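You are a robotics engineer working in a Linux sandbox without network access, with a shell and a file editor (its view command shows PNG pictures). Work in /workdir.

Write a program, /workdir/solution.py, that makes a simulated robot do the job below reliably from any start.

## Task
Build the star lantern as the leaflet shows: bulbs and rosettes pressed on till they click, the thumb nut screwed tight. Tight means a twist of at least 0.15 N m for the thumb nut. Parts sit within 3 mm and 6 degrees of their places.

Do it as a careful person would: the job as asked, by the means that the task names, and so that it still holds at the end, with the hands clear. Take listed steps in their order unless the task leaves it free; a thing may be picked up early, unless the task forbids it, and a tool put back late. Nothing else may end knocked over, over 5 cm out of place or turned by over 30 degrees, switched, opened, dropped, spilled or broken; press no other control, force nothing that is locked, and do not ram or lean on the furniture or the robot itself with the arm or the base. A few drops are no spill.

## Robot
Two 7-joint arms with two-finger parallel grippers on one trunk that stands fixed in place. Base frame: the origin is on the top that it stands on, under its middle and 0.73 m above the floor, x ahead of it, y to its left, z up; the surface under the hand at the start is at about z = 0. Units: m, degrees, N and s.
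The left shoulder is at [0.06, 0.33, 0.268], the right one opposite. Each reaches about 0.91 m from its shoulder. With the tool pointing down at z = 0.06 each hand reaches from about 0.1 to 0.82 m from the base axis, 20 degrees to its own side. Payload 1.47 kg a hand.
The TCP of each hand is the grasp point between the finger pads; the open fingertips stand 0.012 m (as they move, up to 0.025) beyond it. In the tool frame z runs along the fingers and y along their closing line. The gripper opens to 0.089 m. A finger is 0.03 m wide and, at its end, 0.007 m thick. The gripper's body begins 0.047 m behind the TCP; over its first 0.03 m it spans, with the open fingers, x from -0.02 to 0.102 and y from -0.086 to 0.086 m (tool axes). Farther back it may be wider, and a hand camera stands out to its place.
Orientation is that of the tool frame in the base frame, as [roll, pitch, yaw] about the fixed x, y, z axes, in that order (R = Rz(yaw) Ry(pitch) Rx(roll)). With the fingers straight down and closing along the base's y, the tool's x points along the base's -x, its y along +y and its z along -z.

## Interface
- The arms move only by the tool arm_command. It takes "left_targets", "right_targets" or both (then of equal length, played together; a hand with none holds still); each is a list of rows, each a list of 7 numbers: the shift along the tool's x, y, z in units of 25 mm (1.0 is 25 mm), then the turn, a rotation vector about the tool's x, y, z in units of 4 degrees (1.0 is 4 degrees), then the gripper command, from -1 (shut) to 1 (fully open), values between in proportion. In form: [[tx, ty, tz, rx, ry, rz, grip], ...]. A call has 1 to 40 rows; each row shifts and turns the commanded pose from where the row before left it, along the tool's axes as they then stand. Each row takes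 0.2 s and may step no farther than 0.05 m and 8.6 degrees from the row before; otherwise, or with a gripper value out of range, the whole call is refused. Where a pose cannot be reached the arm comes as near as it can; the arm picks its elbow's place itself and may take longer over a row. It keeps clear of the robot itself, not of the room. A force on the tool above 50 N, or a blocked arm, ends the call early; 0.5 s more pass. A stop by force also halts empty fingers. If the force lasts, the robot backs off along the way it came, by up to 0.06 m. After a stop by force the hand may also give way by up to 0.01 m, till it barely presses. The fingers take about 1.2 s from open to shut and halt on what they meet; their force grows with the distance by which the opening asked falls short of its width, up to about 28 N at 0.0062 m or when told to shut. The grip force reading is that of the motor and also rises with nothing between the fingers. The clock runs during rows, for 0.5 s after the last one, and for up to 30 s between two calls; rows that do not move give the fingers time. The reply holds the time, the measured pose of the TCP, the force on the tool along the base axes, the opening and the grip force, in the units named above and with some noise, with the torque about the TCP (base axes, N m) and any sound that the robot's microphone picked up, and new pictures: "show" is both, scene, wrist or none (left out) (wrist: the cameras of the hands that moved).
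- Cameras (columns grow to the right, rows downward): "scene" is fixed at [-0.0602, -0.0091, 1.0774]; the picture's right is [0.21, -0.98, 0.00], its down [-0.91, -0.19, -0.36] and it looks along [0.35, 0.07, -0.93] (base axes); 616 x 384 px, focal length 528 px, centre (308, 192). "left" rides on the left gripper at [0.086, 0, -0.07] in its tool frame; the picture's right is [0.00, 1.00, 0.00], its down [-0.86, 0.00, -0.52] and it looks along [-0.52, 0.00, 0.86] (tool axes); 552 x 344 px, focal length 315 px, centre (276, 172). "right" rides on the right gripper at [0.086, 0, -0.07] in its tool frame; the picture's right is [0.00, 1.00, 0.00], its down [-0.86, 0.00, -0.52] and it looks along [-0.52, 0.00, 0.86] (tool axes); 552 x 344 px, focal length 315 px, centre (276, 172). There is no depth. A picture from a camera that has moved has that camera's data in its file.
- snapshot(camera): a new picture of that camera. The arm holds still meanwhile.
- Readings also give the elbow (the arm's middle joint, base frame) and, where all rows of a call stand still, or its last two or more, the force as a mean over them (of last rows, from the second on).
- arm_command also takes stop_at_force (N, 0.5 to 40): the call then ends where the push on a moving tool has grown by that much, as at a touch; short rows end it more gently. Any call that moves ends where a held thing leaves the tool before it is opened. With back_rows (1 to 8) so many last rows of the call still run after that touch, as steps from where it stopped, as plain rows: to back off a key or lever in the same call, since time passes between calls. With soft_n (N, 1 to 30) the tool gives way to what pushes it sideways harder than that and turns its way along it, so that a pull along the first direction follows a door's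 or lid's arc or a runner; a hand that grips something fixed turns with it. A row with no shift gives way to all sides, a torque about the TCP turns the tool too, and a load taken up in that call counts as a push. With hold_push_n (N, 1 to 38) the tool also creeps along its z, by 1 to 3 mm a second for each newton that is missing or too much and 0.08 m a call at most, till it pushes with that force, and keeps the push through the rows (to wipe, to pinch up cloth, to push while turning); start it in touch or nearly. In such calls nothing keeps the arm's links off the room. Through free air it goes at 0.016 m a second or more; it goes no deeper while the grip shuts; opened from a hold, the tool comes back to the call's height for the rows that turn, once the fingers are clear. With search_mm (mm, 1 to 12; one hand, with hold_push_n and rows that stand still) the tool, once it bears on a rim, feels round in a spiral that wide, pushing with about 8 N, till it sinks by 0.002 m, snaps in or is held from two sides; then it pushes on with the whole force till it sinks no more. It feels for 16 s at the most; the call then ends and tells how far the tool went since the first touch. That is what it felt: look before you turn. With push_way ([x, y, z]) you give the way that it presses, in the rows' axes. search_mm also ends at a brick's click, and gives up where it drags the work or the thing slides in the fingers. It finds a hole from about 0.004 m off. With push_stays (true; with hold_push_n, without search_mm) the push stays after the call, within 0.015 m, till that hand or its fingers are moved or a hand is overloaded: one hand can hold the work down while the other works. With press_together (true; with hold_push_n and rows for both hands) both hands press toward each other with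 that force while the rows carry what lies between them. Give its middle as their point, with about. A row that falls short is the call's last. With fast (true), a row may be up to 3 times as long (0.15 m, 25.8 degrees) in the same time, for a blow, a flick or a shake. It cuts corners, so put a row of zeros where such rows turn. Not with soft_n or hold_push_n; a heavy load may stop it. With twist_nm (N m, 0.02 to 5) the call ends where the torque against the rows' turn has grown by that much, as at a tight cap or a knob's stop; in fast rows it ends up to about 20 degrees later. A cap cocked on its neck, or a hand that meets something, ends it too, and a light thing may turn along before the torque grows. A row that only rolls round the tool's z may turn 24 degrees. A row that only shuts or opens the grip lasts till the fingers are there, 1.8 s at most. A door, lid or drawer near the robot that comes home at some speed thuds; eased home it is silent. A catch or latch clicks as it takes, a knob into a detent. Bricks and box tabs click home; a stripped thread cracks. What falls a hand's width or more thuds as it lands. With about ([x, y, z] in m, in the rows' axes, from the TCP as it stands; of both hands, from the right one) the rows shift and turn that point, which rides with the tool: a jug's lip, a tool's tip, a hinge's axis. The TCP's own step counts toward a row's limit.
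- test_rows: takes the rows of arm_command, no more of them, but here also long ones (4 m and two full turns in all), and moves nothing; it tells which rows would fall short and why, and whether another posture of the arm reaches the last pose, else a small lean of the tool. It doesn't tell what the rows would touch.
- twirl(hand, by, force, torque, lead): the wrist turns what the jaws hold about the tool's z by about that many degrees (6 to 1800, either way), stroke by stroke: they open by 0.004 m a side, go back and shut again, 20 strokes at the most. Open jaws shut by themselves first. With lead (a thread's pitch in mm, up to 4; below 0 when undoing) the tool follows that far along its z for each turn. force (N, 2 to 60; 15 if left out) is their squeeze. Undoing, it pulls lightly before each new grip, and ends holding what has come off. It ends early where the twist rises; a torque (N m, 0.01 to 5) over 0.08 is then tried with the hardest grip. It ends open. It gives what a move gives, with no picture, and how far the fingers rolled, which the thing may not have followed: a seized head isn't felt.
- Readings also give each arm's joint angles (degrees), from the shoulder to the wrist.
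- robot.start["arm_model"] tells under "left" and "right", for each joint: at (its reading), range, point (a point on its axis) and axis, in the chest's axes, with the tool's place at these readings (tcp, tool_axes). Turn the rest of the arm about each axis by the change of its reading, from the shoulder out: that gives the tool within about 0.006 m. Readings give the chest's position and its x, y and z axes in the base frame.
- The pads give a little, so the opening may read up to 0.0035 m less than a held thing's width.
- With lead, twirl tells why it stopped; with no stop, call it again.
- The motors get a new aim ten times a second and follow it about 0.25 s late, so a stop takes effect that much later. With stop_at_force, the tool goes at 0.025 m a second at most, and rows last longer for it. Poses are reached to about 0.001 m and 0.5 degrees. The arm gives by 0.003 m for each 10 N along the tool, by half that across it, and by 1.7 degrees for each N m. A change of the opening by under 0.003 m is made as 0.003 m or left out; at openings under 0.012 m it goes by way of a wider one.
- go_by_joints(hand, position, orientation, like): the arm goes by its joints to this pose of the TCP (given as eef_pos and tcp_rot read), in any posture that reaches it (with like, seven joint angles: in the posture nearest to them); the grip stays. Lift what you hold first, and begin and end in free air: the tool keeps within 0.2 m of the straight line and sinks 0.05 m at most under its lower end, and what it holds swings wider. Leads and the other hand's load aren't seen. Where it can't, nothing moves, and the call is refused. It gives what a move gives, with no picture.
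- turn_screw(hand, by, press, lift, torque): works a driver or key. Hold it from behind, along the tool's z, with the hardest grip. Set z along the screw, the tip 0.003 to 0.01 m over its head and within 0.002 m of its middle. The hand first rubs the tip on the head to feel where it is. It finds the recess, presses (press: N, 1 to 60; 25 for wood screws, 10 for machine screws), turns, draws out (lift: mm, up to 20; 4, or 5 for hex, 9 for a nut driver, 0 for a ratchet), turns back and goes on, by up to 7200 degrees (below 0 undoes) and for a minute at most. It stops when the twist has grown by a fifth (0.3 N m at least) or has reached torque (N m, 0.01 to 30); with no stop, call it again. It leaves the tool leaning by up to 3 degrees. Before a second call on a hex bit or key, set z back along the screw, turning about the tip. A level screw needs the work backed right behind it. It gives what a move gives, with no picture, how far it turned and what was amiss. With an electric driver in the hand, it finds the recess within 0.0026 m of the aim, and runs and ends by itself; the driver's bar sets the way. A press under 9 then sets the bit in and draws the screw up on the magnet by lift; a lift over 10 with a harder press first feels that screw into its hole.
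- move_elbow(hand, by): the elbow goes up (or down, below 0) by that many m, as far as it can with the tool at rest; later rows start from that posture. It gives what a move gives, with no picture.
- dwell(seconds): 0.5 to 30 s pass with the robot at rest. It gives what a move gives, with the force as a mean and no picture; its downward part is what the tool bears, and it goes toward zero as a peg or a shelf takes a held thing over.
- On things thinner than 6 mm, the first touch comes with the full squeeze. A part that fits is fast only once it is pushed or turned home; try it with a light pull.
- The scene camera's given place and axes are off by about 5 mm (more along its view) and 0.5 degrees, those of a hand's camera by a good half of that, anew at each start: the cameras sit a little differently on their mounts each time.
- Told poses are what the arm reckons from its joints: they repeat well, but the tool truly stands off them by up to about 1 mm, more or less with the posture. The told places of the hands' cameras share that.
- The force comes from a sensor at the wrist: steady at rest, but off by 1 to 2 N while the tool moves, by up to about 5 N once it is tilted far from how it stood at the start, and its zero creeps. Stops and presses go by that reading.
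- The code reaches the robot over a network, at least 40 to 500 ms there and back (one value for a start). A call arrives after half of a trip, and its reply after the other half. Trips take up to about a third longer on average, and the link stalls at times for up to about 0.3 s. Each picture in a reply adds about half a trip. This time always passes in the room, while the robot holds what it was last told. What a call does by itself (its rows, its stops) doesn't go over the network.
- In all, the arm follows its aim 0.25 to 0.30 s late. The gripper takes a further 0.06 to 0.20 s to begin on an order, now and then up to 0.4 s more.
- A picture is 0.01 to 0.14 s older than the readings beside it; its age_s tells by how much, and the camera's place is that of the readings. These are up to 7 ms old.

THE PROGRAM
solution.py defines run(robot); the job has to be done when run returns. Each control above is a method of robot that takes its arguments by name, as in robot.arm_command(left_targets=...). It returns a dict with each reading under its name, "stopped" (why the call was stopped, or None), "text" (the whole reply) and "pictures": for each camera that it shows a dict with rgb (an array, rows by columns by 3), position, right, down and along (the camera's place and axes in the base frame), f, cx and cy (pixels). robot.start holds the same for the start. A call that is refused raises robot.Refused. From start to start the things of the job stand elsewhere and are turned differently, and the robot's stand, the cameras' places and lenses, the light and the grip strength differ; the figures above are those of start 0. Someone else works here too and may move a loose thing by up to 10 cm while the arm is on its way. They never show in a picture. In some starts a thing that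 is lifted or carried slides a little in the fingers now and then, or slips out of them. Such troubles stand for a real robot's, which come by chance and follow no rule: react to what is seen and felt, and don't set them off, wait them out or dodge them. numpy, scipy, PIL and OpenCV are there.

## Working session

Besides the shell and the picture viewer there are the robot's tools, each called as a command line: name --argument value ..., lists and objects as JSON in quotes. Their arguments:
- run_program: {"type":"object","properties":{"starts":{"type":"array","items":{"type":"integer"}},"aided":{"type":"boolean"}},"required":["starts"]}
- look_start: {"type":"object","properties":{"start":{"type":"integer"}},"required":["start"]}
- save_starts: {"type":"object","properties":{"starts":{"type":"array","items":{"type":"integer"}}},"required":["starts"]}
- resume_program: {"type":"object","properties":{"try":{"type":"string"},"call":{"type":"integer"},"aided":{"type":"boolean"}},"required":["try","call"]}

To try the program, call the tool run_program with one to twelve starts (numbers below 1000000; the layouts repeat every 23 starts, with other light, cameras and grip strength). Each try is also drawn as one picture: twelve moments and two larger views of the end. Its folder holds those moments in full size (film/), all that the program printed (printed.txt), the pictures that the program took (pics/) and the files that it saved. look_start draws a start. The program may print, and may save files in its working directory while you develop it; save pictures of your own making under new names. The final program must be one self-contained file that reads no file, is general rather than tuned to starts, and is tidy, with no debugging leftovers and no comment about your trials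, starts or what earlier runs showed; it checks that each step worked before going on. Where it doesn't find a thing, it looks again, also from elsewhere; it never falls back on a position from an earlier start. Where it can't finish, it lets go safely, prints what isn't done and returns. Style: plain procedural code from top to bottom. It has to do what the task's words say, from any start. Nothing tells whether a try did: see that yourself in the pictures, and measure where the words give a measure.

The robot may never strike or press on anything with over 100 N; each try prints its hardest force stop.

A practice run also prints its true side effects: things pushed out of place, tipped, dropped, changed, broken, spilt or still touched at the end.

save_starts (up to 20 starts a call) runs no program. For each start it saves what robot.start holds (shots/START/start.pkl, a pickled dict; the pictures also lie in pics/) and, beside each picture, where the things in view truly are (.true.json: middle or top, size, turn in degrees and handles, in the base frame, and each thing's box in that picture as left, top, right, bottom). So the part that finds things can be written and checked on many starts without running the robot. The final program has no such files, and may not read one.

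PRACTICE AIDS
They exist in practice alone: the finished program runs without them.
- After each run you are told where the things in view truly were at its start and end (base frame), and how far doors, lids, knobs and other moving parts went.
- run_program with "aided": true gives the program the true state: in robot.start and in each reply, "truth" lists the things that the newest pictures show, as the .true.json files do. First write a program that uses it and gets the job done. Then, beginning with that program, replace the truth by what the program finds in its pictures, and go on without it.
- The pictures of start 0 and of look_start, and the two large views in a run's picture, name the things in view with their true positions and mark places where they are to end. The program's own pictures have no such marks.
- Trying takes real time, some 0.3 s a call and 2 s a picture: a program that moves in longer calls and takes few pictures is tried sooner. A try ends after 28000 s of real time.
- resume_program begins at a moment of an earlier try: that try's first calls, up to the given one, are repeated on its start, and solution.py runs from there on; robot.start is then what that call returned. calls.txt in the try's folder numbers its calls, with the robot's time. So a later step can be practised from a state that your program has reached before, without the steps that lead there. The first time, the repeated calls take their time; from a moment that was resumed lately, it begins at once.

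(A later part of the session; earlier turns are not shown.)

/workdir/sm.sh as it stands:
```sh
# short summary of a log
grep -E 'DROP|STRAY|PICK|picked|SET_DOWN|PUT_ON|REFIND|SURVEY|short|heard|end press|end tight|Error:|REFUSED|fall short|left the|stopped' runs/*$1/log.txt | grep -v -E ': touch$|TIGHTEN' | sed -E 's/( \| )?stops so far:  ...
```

run_program --starts '[66,67,68,69,70,71,72,73,74,75,76,77]'

```text
start 66: the program ran to its end; ended at 1120 s after 797 calls; force stops 0; side effects: none; picture: runs/031_start66/film.png
truly, at the start (base frame, m): lantern frame middle [0.361, 0.013, 0.029], turned -83.0 degrees; star point middle [0.165, -0.103, 0.019], turned 19.0 degrees; star point middle [0.391, -0.364, 0.019], turned -164.0 degrees; star point middle [0.24, -0.404, 0.019], turned -69.0 degrees; star point middle [0.32, -0.262, 0.019], turned -149.0 degrees; star point middle [0.043, -0.119, 0.019], turned -102.0 degrees; centre disc middle [0.625, -0.219, 0.006], turned -176.0 degrees; plug-in bulb middle [0.372, 0.335, 0.007], turned 163.0 degrees; rosette middle [0.119, 0.05, 0.009], turned -58.0 degrees; plug-in bulb middle [0.49, 0.36, 0.007], turned 52.0 degrees; rosette middle [0.283, 0.166, 0.009], turned -106.0 degrees; plug-in bulb middle [0.157, -0.026, 0.007], turned -38.0 degrees; rosette middle [0.343, 0.281, 0.009], turned 98.0 degrees; plug-in bulb middle [0.223, 0.358, 0.007], turned -169.0 degrees; rosette middle [0.149, 0.198, 0.009], turned -56.0 degrees; plug-in bulb middle [0.323, 0.351, 0.007], turned -125.0 degrees
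truly, at the end (base frame, m): lantern frame middle [0.351, 0.011, 0.029], turned -66.0 degrees; star point middle [0.384, -0.038, 0.025], turned -48.0 degrees; star point middle [0.284, 0.02, 0.025], turned 168.0 degrees; star point middle [0.337, 0.067, 0.025], turned 96.0 degrees; star point middle [0.313, -0.045, 0.025], turned -120.0 degrees; star point middle [0.398, 0.032, 0.025], turned 24.0 degrees; centre disc middle [0.343, 0.007, 0.039], turned -158.0 degrees; rosette middle [0.263, -0.029, 0.015], turned -5.0 degrees; rosette middle [0.284, 0.072, 0.015], turned -124.0 degrees; rosette middle [0.387, 0.084, 0.015], turned 83.0 degrees; rosette middle [0.353, -0.08, 0.015], turned -109.0 degrees; rosette middle [0.429, -0.011, 0.015], turned 146.0 degrees; thumb nut middle [0.343, 0.007, 0.057], turned -10.0 degrees; upper pole middle [0.355, 0.556, 0.063], turned -83.0 degrees
The lantern is built.
filled 17 cpu 65

start 67: the program ran to its end; ended at 1404 s after 766 calls; force stops 0; side effects: none; picture: runs/031_start67/film.png
truly, at the start (base frame, m): lantern frame middle [0.376, -0.009, 0.029], turned -96.0 degrees; star point middle [0.128, 0.157, 0.019], turned -162.0 degrees; star point middle [0.138, 0.029, 0.019], turned -147.0 degrees; star point middle [0.345, -0.206, 0.019], turned -34.0 degrees; star point middle [0.342, -0.345, 0.019], turned -25.0 degrees; star point middle [0.112, -0.189, 0.019], turned -140.0 degrees; centre disc middle [0.474, -0.314, 0.006], turned -27.0 degrees; plug-in bulb middle [0.225, 0.206, 0.007], turned -93.0 degrees; rosette middle [0.3, 0.353, 0.009], turned -145.0 degrees; plug-in bulb middle [0.18, 0.313, 0.007], turned 82.0 degrees; rosette middle [0.307, 0.255, 0.009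], turned -115.0 degrees; plug-in bulb middle [0.244, -0.226, 0.007], turned 65.0 degrees; rosette middle [0.425, 0.225, 0.009], turned 64.0 degrees; plug-in bulb middle [0.389, 0.161, 0.007], turned 119.0 degrees; rosette middle [0.295, 0.184, 0.009], turned -33.0 degrees; plug-in bulb middle [0.253, 0.256, 0.007], turned -9.0 degrees
truly, at the end (base frame, m): lantern frame middle [0.378, -0.007, 0.029], turned -78.0 degrees; star point middle [0.315, 0.015, 0.025], turned 156.0 degrees; star point middle [0.33, -0.054, 0.025], turned -132.0 degrees; star point middle [0.428, 0.003, 0.025], turned 13.0 degrees; star point middle [0.376, 0.051, 0.025], turned 85.0 degrees; star point middle [0.4, -0.062, 0.025], turned -59.0 degrees; centre disc middle [0.369, -0.009, 0.039], turned 29.0 degrees; rosette middle [0.361, -0.097, 0.015], turned 105.0 degrees; rosette middle [0.428, 0.056, 0.015], turned -157.0 degrees; rosette middle [0.325, 0.066, 0.015], turned 80.0 degrees; rosette middle [0.284, -0.028, 0.015], turned -65.0 degrees; rosette middle [0.45, -0.045, 0.015], turned 157.0 degrees; thumb nut middle [0.369, -0.009, 0.057], turned -25.0 degrees; lower pole middle [0.396, 0.532, 0.042], turned -96.0 degrees; slotted hub middle [0.307, 0.445, 0.011], turned -96.0 degrees
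The lantern is built.
filled 17 cpu 63

start 68: the program ran to its end; ended at 1153 s after 811 calls; force stops 0; side effects: none; picture: runs/031_start68/film.png
truly, at the start (base frame, m): lantern frame middle [0.369, 0.066, 0.029], turned -86.0 degrees; star point middle [0.244, -0.266, 0.019], turned -86.0 degrees; star point middle [0.229, -0.124, 0.019], turned -3.0 degrees; star point middle [0.247, -0.378, 0.019], turned -40.0 degrees; star point middle [0.595, -0.216, 0.019], turned -162.0 degrees; star point middle [0.456, -0.114, 0.019], turned -26.0 degrees; centre disc middle [0.346, -0.245, 0.006], turned -177.0 degrees; plug-in bulb middle [0.304, 0.356, 0.007], turned 176.0 degrees; rosette middle [0.143, 0.07, 0.009], turned -131.0 degrees; plug-in bulb middle [0.239, 0.311, 0.007], turned 56.0 degrees; rosette middle [0.414, 0.388, 0.009], turned -81.0 degrees; plug-in bulb middle [0.144, -0.021, 0.007], turned 126.0 degrees; rosette middle [0.282, 0.247, 0.009], turned 58.0 degrees; plug-in bulb middle [0.302, 0.442, 0.007], turned 92.0 degrees; rosette middle [0.397, 0.311, 0.009], turned 17.0 degrees; plug-in bulb middle [0.154, 0.132, 0.007], turned 80.0 degrees
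truly, at the end (base frame, m): lantern frame middle [0.36, 0.06, 0.029], turned -68.0 degrees; star point middle [0.348, 0.117, 0.025], turned 94.0 degrees; star point middle [0.407, 0.08, 0.025], turned 22.0 degrees; star point middle [0.293, 0.072, 0.025], turned 166.0 degrees; star point middle [0.319, 0.006, 0.025], turned -122.0 degrees; star point middle [0.389, 0.01, 0.025], turned -51.0 degrees; centre disc middle [0.351, 0.057, 0.04], turned -66.0 degrees; rosette middle [0.269, 0.025, 0.015], turned -94.0 degrees; rosette middle [0.357, -0.031, 0.015], turned -167.0 degrees; rosette middle [0.295, 0.125, 0.015], turned 37.0 degrees; rosette middle [0.436, 0.035, 0.015], turned -43.0 degrees; rosette middle [0.398, 0.131, 0.015], turned -148.0 degrees; thumb nut middle [0.351, 0.057, 0.058], turned -144.0 degrees; lower pole middle [0.307, 0.593, 0.042], turned -87.0 degrees; slotted hub middle [0.233, 0.494, 0.011], turned -87.0 degrees; upper pole middle [0.397, 0.598, 0.063], turned -87.0 degrees
The lantern is built.
filled 17 cpu 67

start 69: the program ran to its end; ended at 1119 s after 776 calls; force stops 0; side effects: none; picture: runs/031_start69/film.png
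truly, at the start (base frame, m): lantern frame middle [0.35, 0.098, 0.029], turned -84.0 degrees; star point middle [0.383, -0.225, 0.019], turned 2.0 degrees; star point middle [0.132, -0.033, 0.019], turned -92.0 degrees; star point middle [0.273, -0.361, 0.019], turned -167.0 degrees; star point middle [0.412, -0.071, 0.019], turned 8.0 degrees; star point middle [0.166, -0.156, 0.019], turned -110.0 degrees; centre disc middle [0.398, -0.372, 0.006], turned 48.0 degrees; rosette middle [0.234, 0.292, 0.009], turned -133.0 degrees; plug-in bulb middle [0.216, 0.229, 0.007], turned 48.0 degrees; rosette middle [0.514, 0.468, 0.009], turned -152.0 degrees; plug-in bulb middle [0.126, 0.199, 0.007], turned 57.0 degrees; rosette middle [0.38, 0.469, 0.009], turned -144.0 degrees; plug-in bulb middle [0.429, 0.358, 0.007], turned 37.0 degrees; rosette middle [0.088, 0.13, 0.009], turned -43.0 degrees; plug-in bulb middle [0.39, 0.319, 0.007], turned -23.0 degrees; rosette middle [0.438, 0.268, 0.009], turned -88.0 degrees
truly, at the end (base frame, m): lantern frame middle [0.346, 0.091, 0.029], turned -64.0 degrees; star point middle [0.392, 0.114, 0.025], turned 25.0 degrees; star point middle [0.33, 0.147, 0.025], turned 98.0 degrees; star point middle [0.278, 0.099, 0.025], turned 169.0 degrees; star point middle [0.379, 0.043, 0.025], turned -47.0 degrees; star point middle [0.309, 0.035, 0.025], turned -118.0 degrees; centre disc middle [0.337, 0.088, 0.039], turned 108.0 degrees; rosette middle [0.258, 0.05, 0.015], turned -119.0 degrees; rosette middle [0.349, 0.0, 0.015], turned 171.0 degrees; rosette middle [0.379, 0.165, 0.015], turned 118.0 degrees; rosette middle [0.424, 0.072, 0.015], turned -67.0 degrees; rosette middle [0.277, 0.151, 0.015], turned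 -135.0 degrees; thumb nut middle [0.337, 0.088, 0.057], turned 21.0 degrees; upper pole middle [0.333, 0.629, 0.063], turned -83.0 degrees; hub cover middle [0.275, 0.527, 0.004], turned -83.0 degrees
The lantern is built.
filled 17 cpu 64

start 70: the program ran to its end; ended at 1180 s after 829 calls; force stops 0; side effects: none; picture: runs/031_start70/film.png
truly, at the start (base frame, m): lantern frame middle [0.272, 0.054, 0.029], turned 176.0 degrees; star point middle [0.285, -0.182, 0.019], turned -167.0 degrees; star point middle [0.267, -0.282, 0.019], turned 18.0 degrees; star point middle [0.384, -0.414, 0.019], turned 16.0 degrees; star point middle [0.394, -0.173, 0.019], turned 82.0 degrees; star point middle [0.559, -0.329, 0.019], turned -152.0 degrees; centre disc middle [0.227, -0.408, 0.006], turned -76.0 degrees; plug-in bulb middle [0.235, 0.303, 0.007], turned 176.0 degrees; rosette middle [0.306, 0.299, 0.009], turned 98.0 degrees; plug-in bulb middle [0.338, 0.357, 0.007], turned 131.0 degrees; plug-in bulb middle [0.419, 0.3, 0.007], turned 76.0 degrees; rosette middle [0.448, 0.173, 0.009], turned 41.0 degrees; plug-in bulb middle [0.478, 0.413, 0.007], turned 174.0 degrees; rosette middle [0.59, 0.286, 0.009], turned 123.0 degrees; plug-in bulb middle [0.18, 0.394, 0.007], turned 175.0 degrees; rosette middle [0.485, 0.347, 0.009], turned 44.0 degrees
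truly, at the end (base frame, m): lantern frame middle [0.26, 0.048, 0.029], turned 142.0 degrees; star point middle [0.229, 0.008, 0.025], turned -128.0 degrees; star point middle [0.209, 0.076, 0.025], turned 160.0 degrees; star point middle [0.268, 0.116, 0.025], turned 88.0 degrees; star point middle [0.324, 0.072, 0.025], turned 16.0 degrees; star point middle [0.299, 0.006, 0.025], turned -56.0 degrees; centre disc middle [0.266, 0.055, 0.04], turned 1.0 degrees; rosette middle [0.349, 0.026, 0.015], turned 124.0 degrees; rosette middle [0.216, 0.128, 0.015], turned 79.0 degrees; rosette middle [0.263, -0.033, 0.015], turned -36.0 degrees; rosette middle [0.32, 0.125, 0.015], turned 40.0 degrees; rosette middle [0.181, 0.031, 0.015], turned 46.0 degrees; thumb nut middle [0.266, 0.055, 0.057], turned -154.0 degrees; lower pole middle [0.347, 0.546, 0.042], turned -90.0 degrees; collar middle [0.257, 0.546, 0.007], turned -90.0 degrees; slotted hub middle [0.267, 0.451, 0.011], turned -90.0 degrees
The lantern is built.
filled 17 cpu 65

start 71: the program ran to its end; ended at 1077 s after 777 calls; force stops 0; side effects: none; picture: runs/031_start71/film.png
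truly, at the start (base frame, m): lantern frame middle [0.386, -0.013, 0.029], turned -88.0 degrees; star point middle [0.584, -0.306, 0.019], turned 13.0 degrees; star point middle [0.327, -0.412, 0.019], turned 41.0 degrees; star point middle [0.148, -0.208, 0.019], turned -105.0 degrees; star point middle [0.404, -0.223, 0.019], turned -1.0 degrees; star point middle [0.19, -0.08, 0.019], turned -171.0 degrees; centre disc middle [0.284, -0.273, 0.006], turned -130.0 degrees; plug-in bulb middle [0.224, 0.202, 0.007], turned -86.0 degrees; rosette middle [0.33, 0.287, 0.009], turned -147.0 degrees; rosette middle [0.181, 0.047, 0.009], turned -45.0 degrees; plug-in bulb middle [0.34, 0.341, 0.007], turned -43.0 degrees; rosette middle [0.158, 0.153, 0.009], turned 158.0 degrees; plug-in bulb middle [0.165, -0.022, 0.007], turned 31.0 degrees; rosette middle [0.43, 0.267, 0.009], turned 150.0 degrees; plug-in bulb middle [0.276, 0.262, 0.007], turned -130.0 degrees; rosette middle [0.4, 0.183, 0.009], turned 152.0 degrees
truly, at the end (base frame, m): lantern frame middle [0.38, -0.017, 0.029], turned -69.0 degrees; star point middle [0.369, 0.04, 0.025], turned 93.0 degrees; star point middle [0.41, -0.067, 0.025], turned -51.0 degrees; star point middle [0.338, -0.071, 0.025], turned -123.0 degrees; star point middle [0.428, 0.001, 0.025], turned 21.0 degrees; star point middle [0.314, -0.004, 0.025], turned 165.0 degrees; centre disc middle [0.372, -0.021, 0.039], turned -138.0 degrees; rosette middle [0.42, 0.053, 0.015], turned -179.0 degrees; rosette middle [0.457, -0.044, 0.015], turned -15.0 degrees; rosette middle [0.316, 0.048, 0.015], turned 107.0 degrees; rosette middle [0.376, -0.108, 0.015], turned 169.0 degrees; rosette middle [0.289, -0.052, 0.015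], turned 128.0 degrees; thumb nut middle [0.372, -0.021, 0.057], turned 150.0 degrees; lower pole middle [0.331, 0.52, 0.042], turned -88.0 degrees; collar middle [0.241, 0.518, 0.007], turned -88.0 degrees; slotted hub middle [0.254, 0.423, 0.011], turned -88.0 degrees
The lantern is built.
filled 17 cpu 64

start 72: the program ran to its end; ended at 1191 s after 761 calls; force stops 0; side effects: none; picture: runs/031_start72/film.png
truly, at the start (base frame, m): lantern frame middle [0.292, -0.014, 0.029], turned -178.0 degrees; star point middle [0.366, -0.419, 0.019], turned -5.0 degrees; star point middle [0.286, -0.275, 0.019], turned 2.0 degrees; star point middle [0.216, -0.42, 0.019], turned -2.0 degrees; star point middle [0.411, -0.186, 0.019], turned 7.0 degrees; star point middle [0.48, -0.285, 0.019], turned 58.0 degrees; centre disc middle [0.029, -0.222, 0.006], turned -132.0 degrees; rosette middle [0.054, 0.181, 0.009], turned 150.0 degrees; plug-in bulb middle [0.435, 0.125, 0.007], turned 139.0 degrees; rosette middle [0.395, 0.177, 0.009], turned -33.0 degrees; plug-in bulb middle [0.465, 0.338, 0.007], turned -17.0 degrees; rosette middle [0.396, 0.371, 0.009], turned 26.0 degrees; plug-in bulb middle [0.162, 0.285, 0.007], turned -64.0 degrees; rosette middle [0.326, 0.244, 0.009], turned -17.0 degrees; rosette middle [0.545, 0.307, 0.009], turned 92.0 degrees; thumb nut middle [0.458, -0.031, 0.012], turned 144.0 degrees
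truly, at the end (base frame, m): lantern frame middle [0.28, -0.019, 0.029], turned 147.0 degrees; star point middle [0.323, -0.058, 0.025], turned -51.0 degrees; star point middle [0.341, 0.011, 0.025], turned 21.0 degrees; star point middle [0.253, -0.062, 0.025], turned -122.0 degrees; star point middle [0.282, 0.049, 0.025], turned 93.0 degrees; star point middle [0.227, 0.004, 0.025], turned 165.0 degrees; centre disc middle [0.285, -0.011, 0.039], turned 154.0 degrees; rosette middle [0.229, 0.057, 0.015], turned 144.0 degrees; rosette middle [0.29, -0.099, 0.015], turned -134.0 degrees; rosette middle [0.333, 0.063, 0.015], turned 54.0 degrees; rosette middle [0.37, -0.034, 0.015], turned -31.0 degrees; rosette middle [0.203, -0.043, 0.015], turned 10.0 degrees; thumb nut middle [0.285, -0.011, 0.057], turned 167.0 degrees; lower pole middle [0.292, 0.545, 0.042], turned -88.0 degrees; upper pole middle [0.382, 0.549, 0.063], turned -88.0 degrees; slotted hub middle [0.216, 0.447, 0.011], turned -88.0 degrees
The lantern is built.
filled 17 cpu 62

start 73: the program ran to its end; ended at 1131 s after 763 calls; force stops 0; side effects: none; picture: runs/031_start73/film.png
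truly, at the start (base frame, m): lantern frame middle [0.348, -0.034, 0.029], turned -91.0 degrees; star point middle [0.491, -0.369, 0.019], turned -99.0 degrees; star point middle [0.218, -0.407, 0.019], turned 93.0 degrees; star point middle [0.36, -0.2, 0.019], turned 10.0 degrees; star point middle [0.354, -0.297, 0.019], turned 25.0 degrees; centre disc middle [0.316, -0.449, 0.006], turned 56.0 degrees; plug-in bulb middle [0.363, 0.347, 0.007], turned 176.0 degrees; rosette middle [0.185, 0.347, 0.009], turned 76.0 degrees; plug-in bulb middle [0.228, 0.117, 0.007], turned 167.0 degrees; rosette middle [0.39, 0.285, 0.009], turned -106.0 degrees; rosette middle [0.309, 0.361, 0.009], turned -85.0 degrees; rosette middle [0.433, 0.134, 0.009], turned 108.0 degrees; plug-in bulb middle [0.329, 0.18, 0.007], turned 81.0 degrees; rosette middle [0.489, 0.298, 0.009], turned -141.0 degrees; thumb nut middle [0.529, -0.246, 0.012], turned -93.0 degrees; upper pole middle [0.412, 0.525, 0.063], turned -91.0 degrees
truly, at the end (base frame, m): lantern frame middle [0.344, -0.034, 0.029], turned -73.0 degrees; star point middle [0.278, -0.017, 0.025], turned 161.0 degrees; star point middle [0.37, -0.086, 0.025], turned -54.0 degrees; star point middle [0.299, -0.086, 0.025], turned -127.0 degrees; star point middle [0.393, -0.019, 0.025], turned 17.0 degrees; star point middle [0.336, 0.023, 0.025], turned 89.0 degrees; centre disc middle [0.335, -0.037, 0.039], turned 94.0 degrees; rosette middle [0.334, -0.125, 0.015], turned -44.0 degrees; rosette middle [0.418, -0.065, 0.015], turned 175.0 degrees; rosette middle [0.284, 0.035, 0.015], turned -170.0 degrees; rosette middle [0.387, 0.034, 0.015], turned 26.0 degrees; rosette middle [0.251, -0.063, 0.015], turned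 -154.0 degrees; thumb nut middle [0.335, -0.037, 0.057], turned -101.0 degrees; lower pole middle [0.322, 0.526, 0.042], turned -91.0 degrees; upper pole middle [0.412, 0.525, 0.063], turned -91.0 degrees; slotted hub middle [0.241, 0.432, 0.011], turned -91.0 degrees
The lantern is built.
filled 17 cpu 64

start 74: the program ran to its end; ended at 1356 s after 774 calls; force stops 0; side effects: none; picture: runs/031_start74/film.png
truly, at the start (base frame, m): lantern frame middle [0.374, -0.015, 0.029], turned -87.0 degrees; star point middle [0.289, -0.263, 0.019], turned -150.0 degrees; star point middle [0.3, -0.364, 0.019], turned -19.0 degrees; star point middle [0.398, -0.244, 0.019], turned 98.0 degrees; star point middle [0.441, -0.4, 0.019], turned -51.0 degrees; centre disc middle [0.158, -0.274, 0.006], turned 24.0 degrees; plug-in bulb middle [0.363, 0.288, 0.007], turned -57.0 degrees; plug-in bulb middle [0.44, 0.247, 0.007], turned 39.0 degrees; rosette middle [0.43, 0.348, 0.009], turned -118.0 degrees; rosette middle [0.284, 0.264, 0.009], turned 13.0 degrees; plug-in bulb middle [0.191, 0.205, 0.007], turned -87.0 degrees; rosette middle [0.197, 0.306, 0.009], turned 99.0 degrees; plug-in bulb middle [0.355, 0.235, 0.007], turned -81.0 degrees; rosette middle [0.258, 0.16, 0.009], turned 123.0 degrees; thumb nut middle [0.475, -0.166, 0.012], turned -6.0 degrees; upper pole middle [0.395, 0.533, 0.063], turned -87.0 degrees
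truly, at the end (base frame, m): lantern frame middle [0.365, -0.01, 0.029], turned -69.0 degrees; star point middle [0.413, 0.009, 0.025], turned 21.0 degrees; star point middle [0.395, -0.06, 0.025], turned -50.0 degrees; star point middle [0.353, 0.047, 0.025], turned 93.0 degrees; star point middle [0.298, 0.002, 0.025], turned 166.0 degrees; star point middle [0.324, -0.064, 0.025], turned -123.0 degrees; centre disc middle [0.357, -0.014, 0.04], turned 47.0 degrees; rosette middle [0.404, 0.061, 0.015], turned -164.0 degrees; rosette middle [0.275, -0.046, 0.015], turned 128.0 degrees; rosette middle [0.362, -0.101, 0.015], turned -99.0 degrees; rosette middle [0.301, 0.055, 0.015], turned 74.0 degrees; rosette middle [0.442, -0.035, 0.015], turned 109.0 degrees; thumb nut middle [0.357, -0.013, 0.057], turned 30.0 degrees; slotted hub middle [0.231, 0.428, 0.011], turned -87.0 degrees; hub cover middle [0.331, 0.434, 0.004], turned -87.0 degrees
The lantern is built.
filled 17 cpu 63

start 75: the program ran to its end; ended at 1240 s after 747 calls; force stops 0; side effects: none; picture: runs/031_start75/film.png
truly, at the start (base frame, m): lantern frame middle [0.356, 0.003, 0.029], turned -91.0 degrees; star point middle [0.257, -0.187, 0.019], turned -178.0 degrees; star point middle [0.371, -0.451, 0.019], turned -12.0 degrees; star point middle [0.181, -0.387, 0.019], turned -143.0 degrees; star point middle [0.419, -0.218, 0.019], turned -124.0 degrees; star point middle [0.594, -0.292, 0.019], turned -75.0 degrees; centre disc middle [0.306, -0.286, 0.006], turned -91.0 degrees; rosette middle [0.426, 0.155, 0.009], turned -109.0 degrees; rosette middle [0.196, 0.147, 0.009], turned 6.0 degrees; plug-in bulb middle [0.538, 0.293, 0.007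], turned -11.0 degrees; rosette middle [0.408, 0.31, 0.009], turned 55.0 degrees; rosette middle [0.57, 0.342, 0.009], turned -169.0 degrees; rosette middle [0.3, 0.386, 0.009], turned -92.0 degrees; thumb nut middle [0.109, -0.114, 0.012], turned -149.0 degrees; lantern leaflet middle [0.604, 0.02, 0.133], turned -91.0 degrees; hub cover middle [0.35, 0.448, 0.004], turned -91.0 degrees
truly, at the end (base frame, m): lantern frame middle [0.353, 0.006, 0.029], turned -78.0 degrees; star point middle [0.29, 0.029, 0.025], turned 155.0 degrees; star point middle [0.404, 0.016, 0.025], turned 11.0 degrees; star point middle [0.351, 0.064, 0.025], turned 83.0 degrees; star point middle [0.304, -0.04, 0.025], turned -133.0 degrees; star point middle [0.374, -0.049, 0.025], turned -60.0 degrees; centre disc middle [0.345, 0.004, 0.039], turned -18.0 degrees; rosette middle [0.404, 0.069, 0.015], turned -168.0 degrees; rosette middle [0.425, -0.032, 0.015], turned -3.0 degrees; rosette middle [0.301, 0.08, 0.015], turned 114.0 degrees; rosette middle [0.258, -0.014, 0.015], turned 157.0 degrees; rosette middle [0.335, -0.084, 0.015], turned 141.0 degrees; thumb nut middle [0.345, 0.004, 0.057], turned 178.0 degrees; lower pole middle [0.332, 0.543, 0.042], turned -91.0 degrees; upper pole middle [0.422, 0.542, 0.063], turned -91.0 degrees; hub cover middle [0.35, 0.448, 0.004], turned -91.0 degrees
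The lantern is built.
filled 17 cpu 56

start 76: the program ran to its end; ended at 1191 s after 801 calls; force stops 0; side effects: none; picture: runs/031_start76/film.png
truly, at the start (base frame, m): lantern frame middle [0.31, -0.084, 0.029], turned 168.0 degrees; star point middle [0.478, -0.37, 0.019], turned -4.0 degrees; star point middle [0.449, -0.283, 0.019], turned -164.0 degrees; star point middle [0.2, -0.435, 0.019], turned -35.0 degrees; star point middle [0.218, -0.304, 0.019], turned 104.0 degrees; star point middle [0.045, -0.131, 0.019], turned 134.0 degrees; centre disc middle [0.329, -0.387, 0.006], turned 163.0 degrees; plug-in bulb middle [0.218, 0.257, 0.007], turned 24.0 degrees; plug-in bulb middle [0.475, 0.325, 0.007], turned 16.0 degrees; rosette middle [0.224, 0.322, 0.009], turned -149.0 degrees; plug-in bulb middle [0.292, 0.129, 0.007], turned 133.0 degrees; rosette middle [0.393, 0.245, 0.009], turned -179.0 degrees; plug-in bulb middle [0.521, 0.286, 0.007], turned -15.0 degrees; plug-in bulb middle [0.347, 0.358, 0.007], turned -153.0 degrees; rosette middle [0.315, 0.244, 0.009], turned -95.0 degrees; thumb nut middle [0.558, -0.301, 0.012], turned -51.0 degrees
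truly, at the end (base frame, m): lantern frame middle [0.299, -0.089, 0.029], turned 147.0 degrees; star point middle [0.36, -0.06, 0.025], turned 21.0 degrees; star point middle [0.246, -0.066, 0.025], turned 165.0 degrees; star point middle [0.271, -0.132, 0.025], turned -124.0 degrees; star point middle [0.301, -0.021, 0.025], turned 93.0 degrees; star point middle [0.342, -0.128, 0.025], turned -51.0 degrees; centre disc middle [0.303, -0.082, 0.039], turned -177.0 degrees; rosette middle [0.308, -0.169, 0.015], turned 105.0 degrees; rosette middle [0.352, -0.008, 0.015], turned -107.0 degrees; plug-in bulb middle [0.334, -0.119, 0.02], turned -40.0 degrees; rosette middle [0.389, -0.105, 0.015], turned -119.0 degrees; rosette middle [0.222, -0.113, 0.015], turned 30.0 degrees; rosette middle [0.249, -0.013, 0.015], turned -71.0 degrees; thumb nut middle [0.304, -0.082, 0.057], turned -55.0 degrees; lower pole middle [0.263, 0.527, 0.042], turned -87.0 degrees; upper pole middle [0.353, 0.532, 0.063], turned -87.0 degrees
The lantern is built.
filled 17 cpu 71

start 77: the simulator could not run this start; take another
```

```bash
cd /workdir; for s in 66 67 68 69 70 71 72 73 74 75 76; do d=runs/031_start$s; echo "$s snaps $(grep -c 'heard:.*\(snap\|click\)' $d/log.txt) fails $(grep -c 'FAILED' $d/log.txt) slips $(grep -c 'left the tool' $d/log.txt) refind $(grep -c ' REFIND' $d/log.txt) search $(grep -c ' SEARCH' $d/log.txt) spiral $(grep -c 'search_mm' $d/log.txt) refused $(grep -c REFUSED $d/log.txt) $(grep 'end tighten' $d/log.txt | awk '{print "twist",$NF}') other sounds: $(grep -o 'heard:.*' $d/log.txt | grep -v 'heard: snap$' | sort | uniq -c | tr '\n' ' ')"; done; cat > t77.py <<'E'
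import re,glob,sys,numpy as np
for d in sorted(glob.glob('runs/%s_*'%sys.argv[1])):
    t=open(d+'/log.txt').read()
    F=np.array([[float(x) for x in m.split(',')] for m in re.findall(r' F \[([^\]]*)\]',t)])
    sh=[float(x) for x in re.findall(r'short (-?[0-9.]+)',t)]
    print(d[5:],'maxF %.0f'%np.linalg.norm(F,axis=1).max(),'short %.1f..%.1f'%(min(sh),max(sh)), 'press_home', re.findall(r'end press_home (\w+)',t).count('False'))
E
python3 t77.py 031
```

```text
66 snaps 10 fails 0 slips 0 refind 1 search 0 spiral 0 refused 2 twist 0.31 other sounds: 
67 snaps 10 fails 0 slips 0 refind 1 search 0 spiral 0 refused 0 twist 0.3 other sounds: 
68 snaps 10 fails 1 slips 0 refind 1 search 0 spiral 0 refused 0 twist 0.23 other sounds: 
69 snaps 10 fails 0 slips 0 refind 1 search 0 spiral 0 refused 2 twist 0.33999999999999997 other sounds: 
70 snaps 10 fails 0 slips 0 refind 2 search 0 spiral 0 refused 0 twist 0.25 other sounds: 
71 snaps 10 fails 3 slips 0 refind 1 search 0 spiral 0 refused 0 twist 0.32 other sounds: 
72 snaps 10 fails 0 slips 0 refind 1 search 0 spiral 0 refused 0 twist 0.31 other sounds: 
73 snaps 10 fails 1 slips 0 refind 1 search 0 spiral 0 refused 0 twist 0.29000000000000004 other sounds: 
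74 snaps 10 fails 0 slips 0 refind 1 search 0 spiral 0 refused 1 twist 0.22 other sounds: 
75 snaps 10 fails 0 slips 0 refind 1 search 0 spiral 0 refused 6 twist 0.29 other sounds: 
76 snaps 10 fails 0 slips 0 refind 1 search 0 spiral 0 refused 0 twist 0.29 other sounds: 
031_start66 maxF 28 short 1.2..30.1 press_home 0
031_start67 maxF 29 short 0.9..30.2 press_home 0
031_start68 maxF 36 short -0.6..30.7 press_home 0
031_start69 maxF 26 short 0.9..30.4 press_home 0
031_start70 maxF 28 short 0.8..30.4 press_home 0
031_start71 maxF 32 short 1.4..30.5 press_home 0
031_start72 maxF 32 short 0.0..30.5 press_home 0
031_start73 maxF 29 short 0.2..30.2 press_home 0
031_start74 maxF 32 short 1.0..29.9 press_home 0
031_start75 maxF 31 short 1.0..30.3 press_home 0
031_start76 maxF 36 short 0.8..30.1 press_home 0
```

View /workdir/runs/031_start68/film.png

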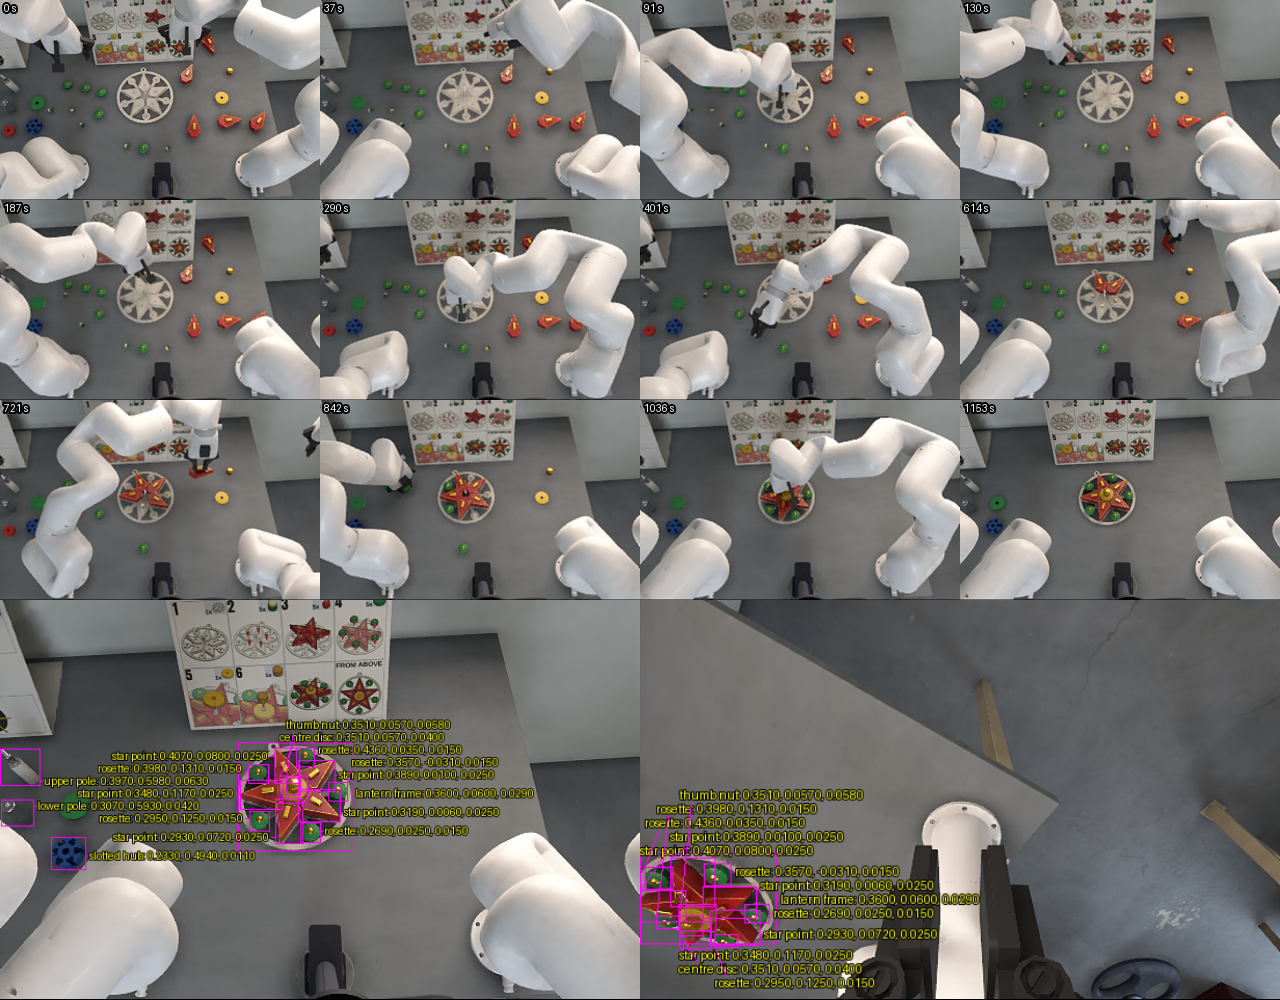

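```bash
cd /workdir && for s in 68 74 69; do echo == $s; awk '/ TIGHTEN (left|right)/{f=1} f' runs/031_start$s/log.txt | grep -E "twist_nm|  M \[|end tighten" | sed -E 's/ +/ /g; s/\| stops so far.*//' | awk '/twist_nm/{print; getline; next} {print}' | cut -c1-170 | tail -32; done
```

```text
== 68
 766 1103.2 M [-0.14, 0.07, 0.03] [-179.9, -0.1, 172.9]
 767 1104.2 M [-0.12, 0.08, 0.02] [-179.9, 0.0, 170.5]
 768 1105.2 M [-0.15, 0.06, 0.02] [-179.9, 0.0, 168.0]
 769 1106.3 M [-0.16, 0.02, 0.03] [-179.9, 0.0, 165.5]
 770 1107.3 M [-0.15, 0.05, 0.03] [-179.9, 0.0, 163.0]
 771 1108.3 M [-0.13, 0.06, 0.03] [180.0, 0.0, 160.6]
 772 1109.3 M [-0.16, 0.1, 0.04] [-180.0, 0.0, 158.0]
 773 1110.3 M [-0.16, 0.02, 0.07] [-180.0, 0.0, 155.6]
 774 1111.4 M [-0.19, 0.11, 0.1] [180.0, 0.0, 153.3]
 775 1112.4 M [-0.19, 0.15, 0.11] [180.0, 0.1, 150.7]
 776 1113.4 M [-0.19, 0.03, 0.06] [-180.0, 0.1, 148.1]
 777 1114.5 M [-0.18, 0.07, 0.07] [179.9, 0.1, 145.3]
 778 1115.5 M [-0.19, 0.08, 0.08] [179.9, 0.1, 143.3]
 781 1119.4 M [0.01, -0.15, 0.0] [179.9, -0.2, -145.3]
 784 1121.7 . arm_c r [350.7 56.8 70.6] F [0.9, 0.7, -0.4] ('M', -0.04) w 26.8 {'twist_nm': 0.09} stopped in row 3 (right hand): the torque grew by the amount asked; the 
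 787 1125.7 M [-0.11, 0.07, 0.02] [179.9, 0.1, -160.7]
 788 1126.7 M [-0.09, 0.04, 0.03] [179.9, 0.3, -163.1]
 789 1127.7 M [-0.12, -0.18, 0.02] [179.9, 0.3, -165.6]
 790 1128.9 M [-0.16, -0.24, 0.08] [179.9, 0.3, -168.1]
 791 1130.0 M [-0.18, 0.05, 0.09] [179.9, 0.3, -170.6]
 792 1131.0 M [-0.15, 0.07, 0.08] [179.9, 0.3, -173.3]
 793 1132.0 M [-0.2, 0.02, 0.09] [179.9, 0.3, -175.6]
 794 1133.0 M [-0.15, 0.05, 0.21] [179.9, 0.3, -178.0]
 795 1134.0 M [-0.21, -0.18, 0.19] [-180.0, 0.3, 179.8]
 796 1135.1 M [-0.13, 0.03, 0.2] [-180.0, 0.3, 177.0]
 797 1136.1 M [-0.2, -0.22, 0.23] [-180.0, 0.2, 174.9]
 798 1137.1 M [-0.13, 0.11, 0.19] [-180.0, 0.3, 172.1]
 799 1138.1 M [-0.16, -0.14, 0.17] [-180.0, 0.2, 169.4]
 800 1139.2 M [-0.17, 0.07, 0.2] [180.0, 0.3, 167.1]
 801 1140.2 M [-0.19, 0.08, 0.2] [180.0, 0.3, 164.7]
 802 1141.2 M [-0.13, 0.1, 0.21] [-180.0, 0.3, 162.2]
 803 1142.2 end tighten 0.23
== 74
 694 1197.5 . arm_c l [361.1 -14.8 82. ] F [1.9, -0.9, 2.8] ('M', 0.02) w 26.5 {'twist_nm': 0.09} 
 697 1208.9 M [0.09, -0.03, 0.0] [-179.8, -0.1, 108.9]
 701 1212.9 . arm_c l [359.9 -14.5 79.7] F [-0.7, -1.6, 2.7] ('M', 0.02) w 26.8 {'twist_nm': 0.09} 
 704 1225.7 M [0.05, -0.05, -0.01] [-179.7, -0.1, 108.9]
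 709 1230.8 . arm_c l [360.4 -14.3 78.4] F [0.5, -0.8, 1.9] ('M', 0.02) w 26.8 {'twist_nm': 0.09} 
 711 1243.1 M [0.11, -0.03, -0.01] [-179.6, -0.4, 107.8]
 715 1247.1 . arm_c l [356.4 -14. 75.3] F [-3.4, -0.2, 3.3] ('M', 0.02) w 26.8 {'twist_nm': 0.09} 
 718 1258.6 M [0.14, -0.01, -0.01] [-179.7, -0.1, 107.3]
 723 1263.5 . arm_c l [358.1 -13.6 74.2] F [0.4, -0.1, 3.3] ('M', 0.02) w 26.8 {'twist_nm': 0.09} 
 726 1276.0 M [0.11, -0.02, -0.01] [-179.7, -0.4, 108.2]
 730 1280.1 . arm_c l [356.7 -13.7 72.8] F [0.2, -0.4, 2.8] ('M', 0.01) w 26.5 {'twist_nm': 0.09} 
 733 1291.7 M [0.08, 0.0, -0.01] [-179.6, -0.3, 107.5]
 738 1296.7 . arm_c l [356.7 -13.4 71.6] F [-1.1, -1.0, 3.0] ('M', 0.0) w 26.5 {'twist_nm': 0.09} 
 741 1309.4 M [0.08, -0.04, -0.01] [-179.7, -0.2, 106.7]
 745 1313.4 . arm_c l [357.1 -12.7 71.2] F [0.2, -0.5, -0.2] ('M', 0.01) w 26.5 {'twist_nm': 0.09} stopped in row 6 (left hand): the torque grew by the amount asked; the 
 748 1319.6 M [0.27, 0.14, 0.02] [-180.0, -0.4, 54.6]
 749 1321.0 M [0.26, 0.15, 0.01] [180.0, -0.4, 52.2]
 750 1322.3 M [0.27, 0.12, 0.01] [180.0, -0.4, 49.6]
 751 1323.7 M [0.28, 0.16, 0.02] [180.0, -0.4, 47.2]
 752 1325.0 M [0.28, 0.13, 0.01] [180.0, -0.4, 44.6]
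 753 1326.4 M [0.26, 0.12, 0.02] [179.9, -0.4, 42.1]
 754 1327.7 M [0.03, 0.05, 0.01] [-180.0, -0.4, 39.7]
 755 1329.1 M [0.04, 0.07, 0.02] [180.0, -0.4, 37.1]
 756 1330.4 M [0.02, 0.02, 0.02] [180.0, -0.4, 34.6]
 757 1331.8 M [0.25, 0.12, 0.09] [180.0, -0.4, 32.2]
 758 1333.2 M [-0.01, 0.04, 0.04] [180.0, -0.4, 29.7]
 759 1334.6 M [0.03, 0.06, 0.06] [180.0, -0.4, 27.0]
 760 1335.9 M [0.02, 0.1, 0.07] [-180.0, -0.4, 24.5]
 761 1337.2 M [0.02, 0.07, 0.08] [-180.0, -0.4, 22.1]
 762 1338.5 M [0.05, 0.06, 0.22] [180.0, -0.4, 19.9]
 763 1339.8 M [0.04, 0.09, 0.14] [-180.0, -0.4, 17.1]
 764 1341.2 end tighten 0.22
== 69
 695 978.0 . arm_c r [338.4 90.9 83.9] F [0.8, -0.6, 5.6] ('M', 0.03) w 26.5 {'twist_nm': 0.09} head pan, tilt: [-2.9, 64.9]
 698 987.4 M [0.07, -0.07, -0.01] [-179.9, 0.2, -152.8]
 702 990.2 . arm_c r [338.3 90.2 83.5] F [-0.8, -0.7, 3.8] ('M', 0.03) w 26.5 {'twist_nm': 0.09} head pan, tilt: [-2.9, 64.9]
 705 1000.8 M [0.09, -0.07, 0.01] [180.0, 0.0, -153.0]
 711 1005.4 . arm_c r [338. 91.1 83.7] F [-0.4, 0.9, 4.5] ('M', 0.03) w 26.5 {'twist_nm': 0.09} head pan, tilt: [-2.9, 64.9]
 714 1015.6 M [0.07, -0.06, 0.0] [-179.9, -0.1, -153.5]
 718 1018.6 . arm_c r [337.7 90.2 83. ] F [0.1, 2.1, 2.9] ('M', 0.02) w 26.9 {'twist_nm': 0.09} head pan, tilt: [-2.9, 64.9]
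 721 1031.8 M [0.05, -0.04, -0.01] [179.9, 0.1, -153.6]
 726 1035.6 . arm_c r [337.5 90.1 82. ] F [1.2, 2.5, 2.9] ('M', 0.02) w 26.9 {'twist_nm': 0.09} head pan, tilt: [-2.9, 64.9]
 730 1047.8 M [0.09, -0.07, -0.01] [-180.0, -0.2, -153.4]
 734 1050.8 . arm_c r [338.4 90. 82.8] F [0.7, 1.8, 2.7] ('M', 0.03) w 26.9 {'twist_nm': 0.09} head pan, tilt: [-2.9, 64.9]
 737 1063.0 M [0.08, -0.07, 0.0] [-179.7, 0.1, -153.1]
 742 1066.8 . arm_c r [338.2 89.8 82.6] F [0.6, 1.9, 2.1] ('M', 0.02) w 26.9 {'twist_nm': 0.09} head pan, tilt: [-2.9, 64.9]
 744 1079.2 M [0.05, -0.05, 0.01] [-179.6, 0.0, -153.3]
 748 1082.2 . arm_c r [338.3 88.2 80.9] F [1.3, -0.4, 3.4] ('M', -0.02) w 26.5 {'twist_nm': 0.09} head pan, tilt: [-2.9, 64.9]
 751 1092.4 M [0.07, -0.08, 0.0] [-179.7, 0.0, -153.4]
 755 1095.4 . arm_c r [338.2 88. 82.4] F [-1.3, -0.7, 0.8] ('M', 0.01) w 26.5 {'twist_nm': 0.09} head pan, tilt: [-2.9, 64.9] | stopped in row 9 (right hand): the torque 
 757 1100.2 M [-0.06, 0.05, 0.15] [-179.9, 0.0, 117.4]
 758 1101.2 M [-0.06, 0.06, 0.17] [-179.9, 0.0, 114.7]
 759 1102.2 M [-0.07, 0.04, 0.2] [180.0, 0.0, 112.5]
 760 1103.2 M [-0.05, 0.05, 0.25] [-180.0, -0.1, 109.9]
 761 1104.2 M [-0.05, 0.02, 0.25] [-180.0, -0.1, 107.5]
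 762 1105.2 M [-0.04, 0.06, 0.26] [-180.0, -0.2, 105.2]
 763 1106.2 M [-0.03, 0.03, 0.29] [180.0, 0.0, 102.5]
 764 1107.2 M [-0.04, 0.03, 0.35] [180.0, -0.1, 100.4]
 766 1109.1 end tighten 0.33999999999999997
```

```bash
cd /workdir && for s in 68 71 73 75; do echo == $s; bash sm.sh 031_start$s 1100; done; grep -h REFUSED runs/031_*/log.txt | cut -c1-220
```

```text
== 68
SURVEY 0 REFIND | 75 bul(312,355) FAIL | 86 bul(301,431) l dn | 102 bul(450,215) l dn | 118 bul(300,-175) l on s2.4 snap23 | 150 bul(235,302) r dn | 167 bul(450,215) r dn | 184 bul(210,185) r on s2.0 snap35 | 218 bul(150,122) r dn | 235 bul(195,170) r on s2.4 snap28 | 269 bul(149,-29) r dn | 285 bul(195,170) r on s2.4 snap31 | 319 bul(356,390) l dn | 337 bul(450,-205) l on s1.9 snap25 | 373 sta(221,-123) l dn | 389 sta(255,-100) l on s1.2 | 410 sta(450,-111) l on s1.4 | 431 sta(603,-213) r on s2.9 s-0.6 s1.1 | 456 sta(244,-259) l dn | 473 sta(420,-145) l on s1.4 | 494 sta(241,-373) l dn | 511 sta(420,-145) l on s1.6 | 536 ros(282,245) r on s6.8 s1.7 s3.3 snap13 | 563 ros(377,244) r on s2.4 snap7 | 586 ros(396,311) l on s2.9 snap8 | 610 ros(413,388) l on s2.6 snap7 | 633 ros(142,70) r on s2.9 snap9 | 660 cen(346,-246) l on s1.3 | 686 thu(469,-289) r on s8.4 seat 0.23 

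== 71
SURVEY 0 REFIND | 76 bul(332,347) FAIL | 82 bul(284,269) r dn | 99 bul(300,215) FAIL | 108 bul(223,211) r dn | 124 bul(450,-385) r on s2.8 snap23 | 157 bul(385,271) r on s2.7 snap22 | 188 bul(157,-26) r dn | 204 bul(255,140) r on s2.4 snap31 | 238 bul(135,260) r dn | 254 bul(240,185) r dn | 272 bul(255,140) r on s2.5 snap22 | 305 bul(302,214) FAIL | 313 bul(333,348) l dn | 330 bul(255,-175) l on s2.6 snap22 | 367 sta(151,-201) l dn | 383 sta(255,-175) l on s1.4 | 404 sta(198,-78) l on s1.6 | 425 sta(396,-221) l on s1.4 | 446 sta(579,-309) r on s1.6 | 469 sta(323,-416) r on s26.8 s16.7 s17.2 dn | 497 sta(450,-220) r on s1.5 | 521 ros(330,287) r on s2.9 snap14 | 545 ros(401,183) r on s3.2 snap9 | 567 ros(432,266) r on s2.7 snap9 | 589 ros(158,150) r on s7.2 s1.8 s2.3 snap11 | 613 ros(183,47) r on s6.8 s1.5 s2.0 snap14 | 643 cen(285,-274) l on s1.4 | 669 thu(479,-467) r on s9.4 seat 0.32 

== 73
SURVEY 0 REFIND | 75 bul(371,342) l dn | 91 bul(120,-100) l dn | 108 bul(120,-100) FAIL | 120 bul(238,113) r dn | 138 bul(210,140) r on s2.9 snap17 | 170 bul(325,170) r dn | 187 bul(255,200) r on s2.9 snap20 | 220 bul(224,-175) l dn | 237 bul(345,185) l on s1.9 snap25 | 270 bul(73,-77) r on s3.2 snap25 | 303 bul(38,145) l dn | 320 bul(165,-190) l dn | 337 bul(300,185) r on s3.6 snap29 | 376 sta(352,-202) r on s1.2 | 397 sta(346,-301) l on s1.2 | 419 sta(493,-363) r on s2.2 s0.2 s1.9 | 444 sta(137,-12) r on s1.7 | 465 sta(219,-417) r dn | 481 sta(390,-265) r on s1.8 | 506 ros(308,359) l on s2.7 snap12 | 530 ros(433,133) l on s2.3 snap10 | 552 ros(390,283) l on s2.4 snap9 | 575 ros(489,298) l on s2.8 snap3 | 596 ros(184,345) r dn | 614 ros(390,275) r on s3.1 snap10 | 640 cen(316,-449) r on s1.7 | 665 thu(530,-247) r on s7.9 seat 0.29000000000000004 

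== 75
SURVEY 0 REFIND | 75 bul(531,296) l dn | 93 bul(195,-115) l on s3.2 snap24 | 125 bul(212,109) l dn | 141 bul(195,-115) l on s3.3 snap29 | 174 bul(287,171) r dn | 192 bul(300,230) r on s3.0 snap25 | 225 bul(145,87) r dn | 241 bul(300,230) r on s2.0 snap31 | 275 bul(186,277) r dn refused | 295 bul(345,230) r dn refused | 314 bul(285,185) refused r on s1.0 s1.9 snap24 | 354 sta(265,-186) l on s1.4 | 376 sta(422,-212) l on s1.4 | 397 sta(360,-446) r on s1.5 | 421 sta(590,-285) r on s1.8 | 444 sta(185,-380) l dn | 462 sta(405,-205) l on s1.8 | 487 ros(194,148) r on s3.4 snap7 | 511 ros(301,386) l on s3.3 snap8 | 536 ros(426,155) l on s6.4 s1.2 s1.7 snap9 | 561 ros(409,312) l on s6.4 s2.0 s2.8 snap10 | 585 ros(572,341) l on s2.9 snap3 | 610 cen(306,-284) l on s1.2 | 636 thu(108,-112) l on s8.0 seat 0.29 

  86  115.0     REFUSED go_by_joints left [ 88.  25.  -3. 117. -79.  69. 140.] it found no way there; nothing moved
  86  115.0     REFUSED go_by_joints left [  44.   58.    2.   61.   45.  112. -136.] it found no way there; nothing moved
 150  211.3     REFUSED go_by_joints right [  48.   40.    5.   91.   77.   54. -122.] it found no way there; nothing moved
 158  229.2     REFUSED go_by_joints left [-55. -38.   0. 120.   0.  98.   0.] it found no way there; nothing moved
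 184  311.6     REFUSED go_by_joints left [  50.   44.    2.   82.   44.   99. -139.] it found no way there; nothing moved
 287  466.2     REFUSED go_by_joints left [-55. -38.   0. 120.   0.  98.   0.] it found no way there; nothing moved
 305  504.3     REFUSED go_by_joints right [  82.   20.   -4.  121. -104.   41.  137.] it found no way there; nothing moved
 305  504.3     REFUSED go_by_joints right [  44.   44.    3.   83.   58.   82. -128.] it found no way there; nothing moved
 305  504.3     REFUSED go_by_joints right [  47.   26.    4.  113.   84.   55. -132.] it found no way there; nothing moved
 305  504.3     REFUSED go_by_joints right [  46.   61.    2.   51.   43.  111. -133.] it found no way there; nothing moved
 315  526.1     REFUSED go_by_joints left [-55. -38.   0. 120.   0.  98.   0.] it found no way there; nothing moved
```

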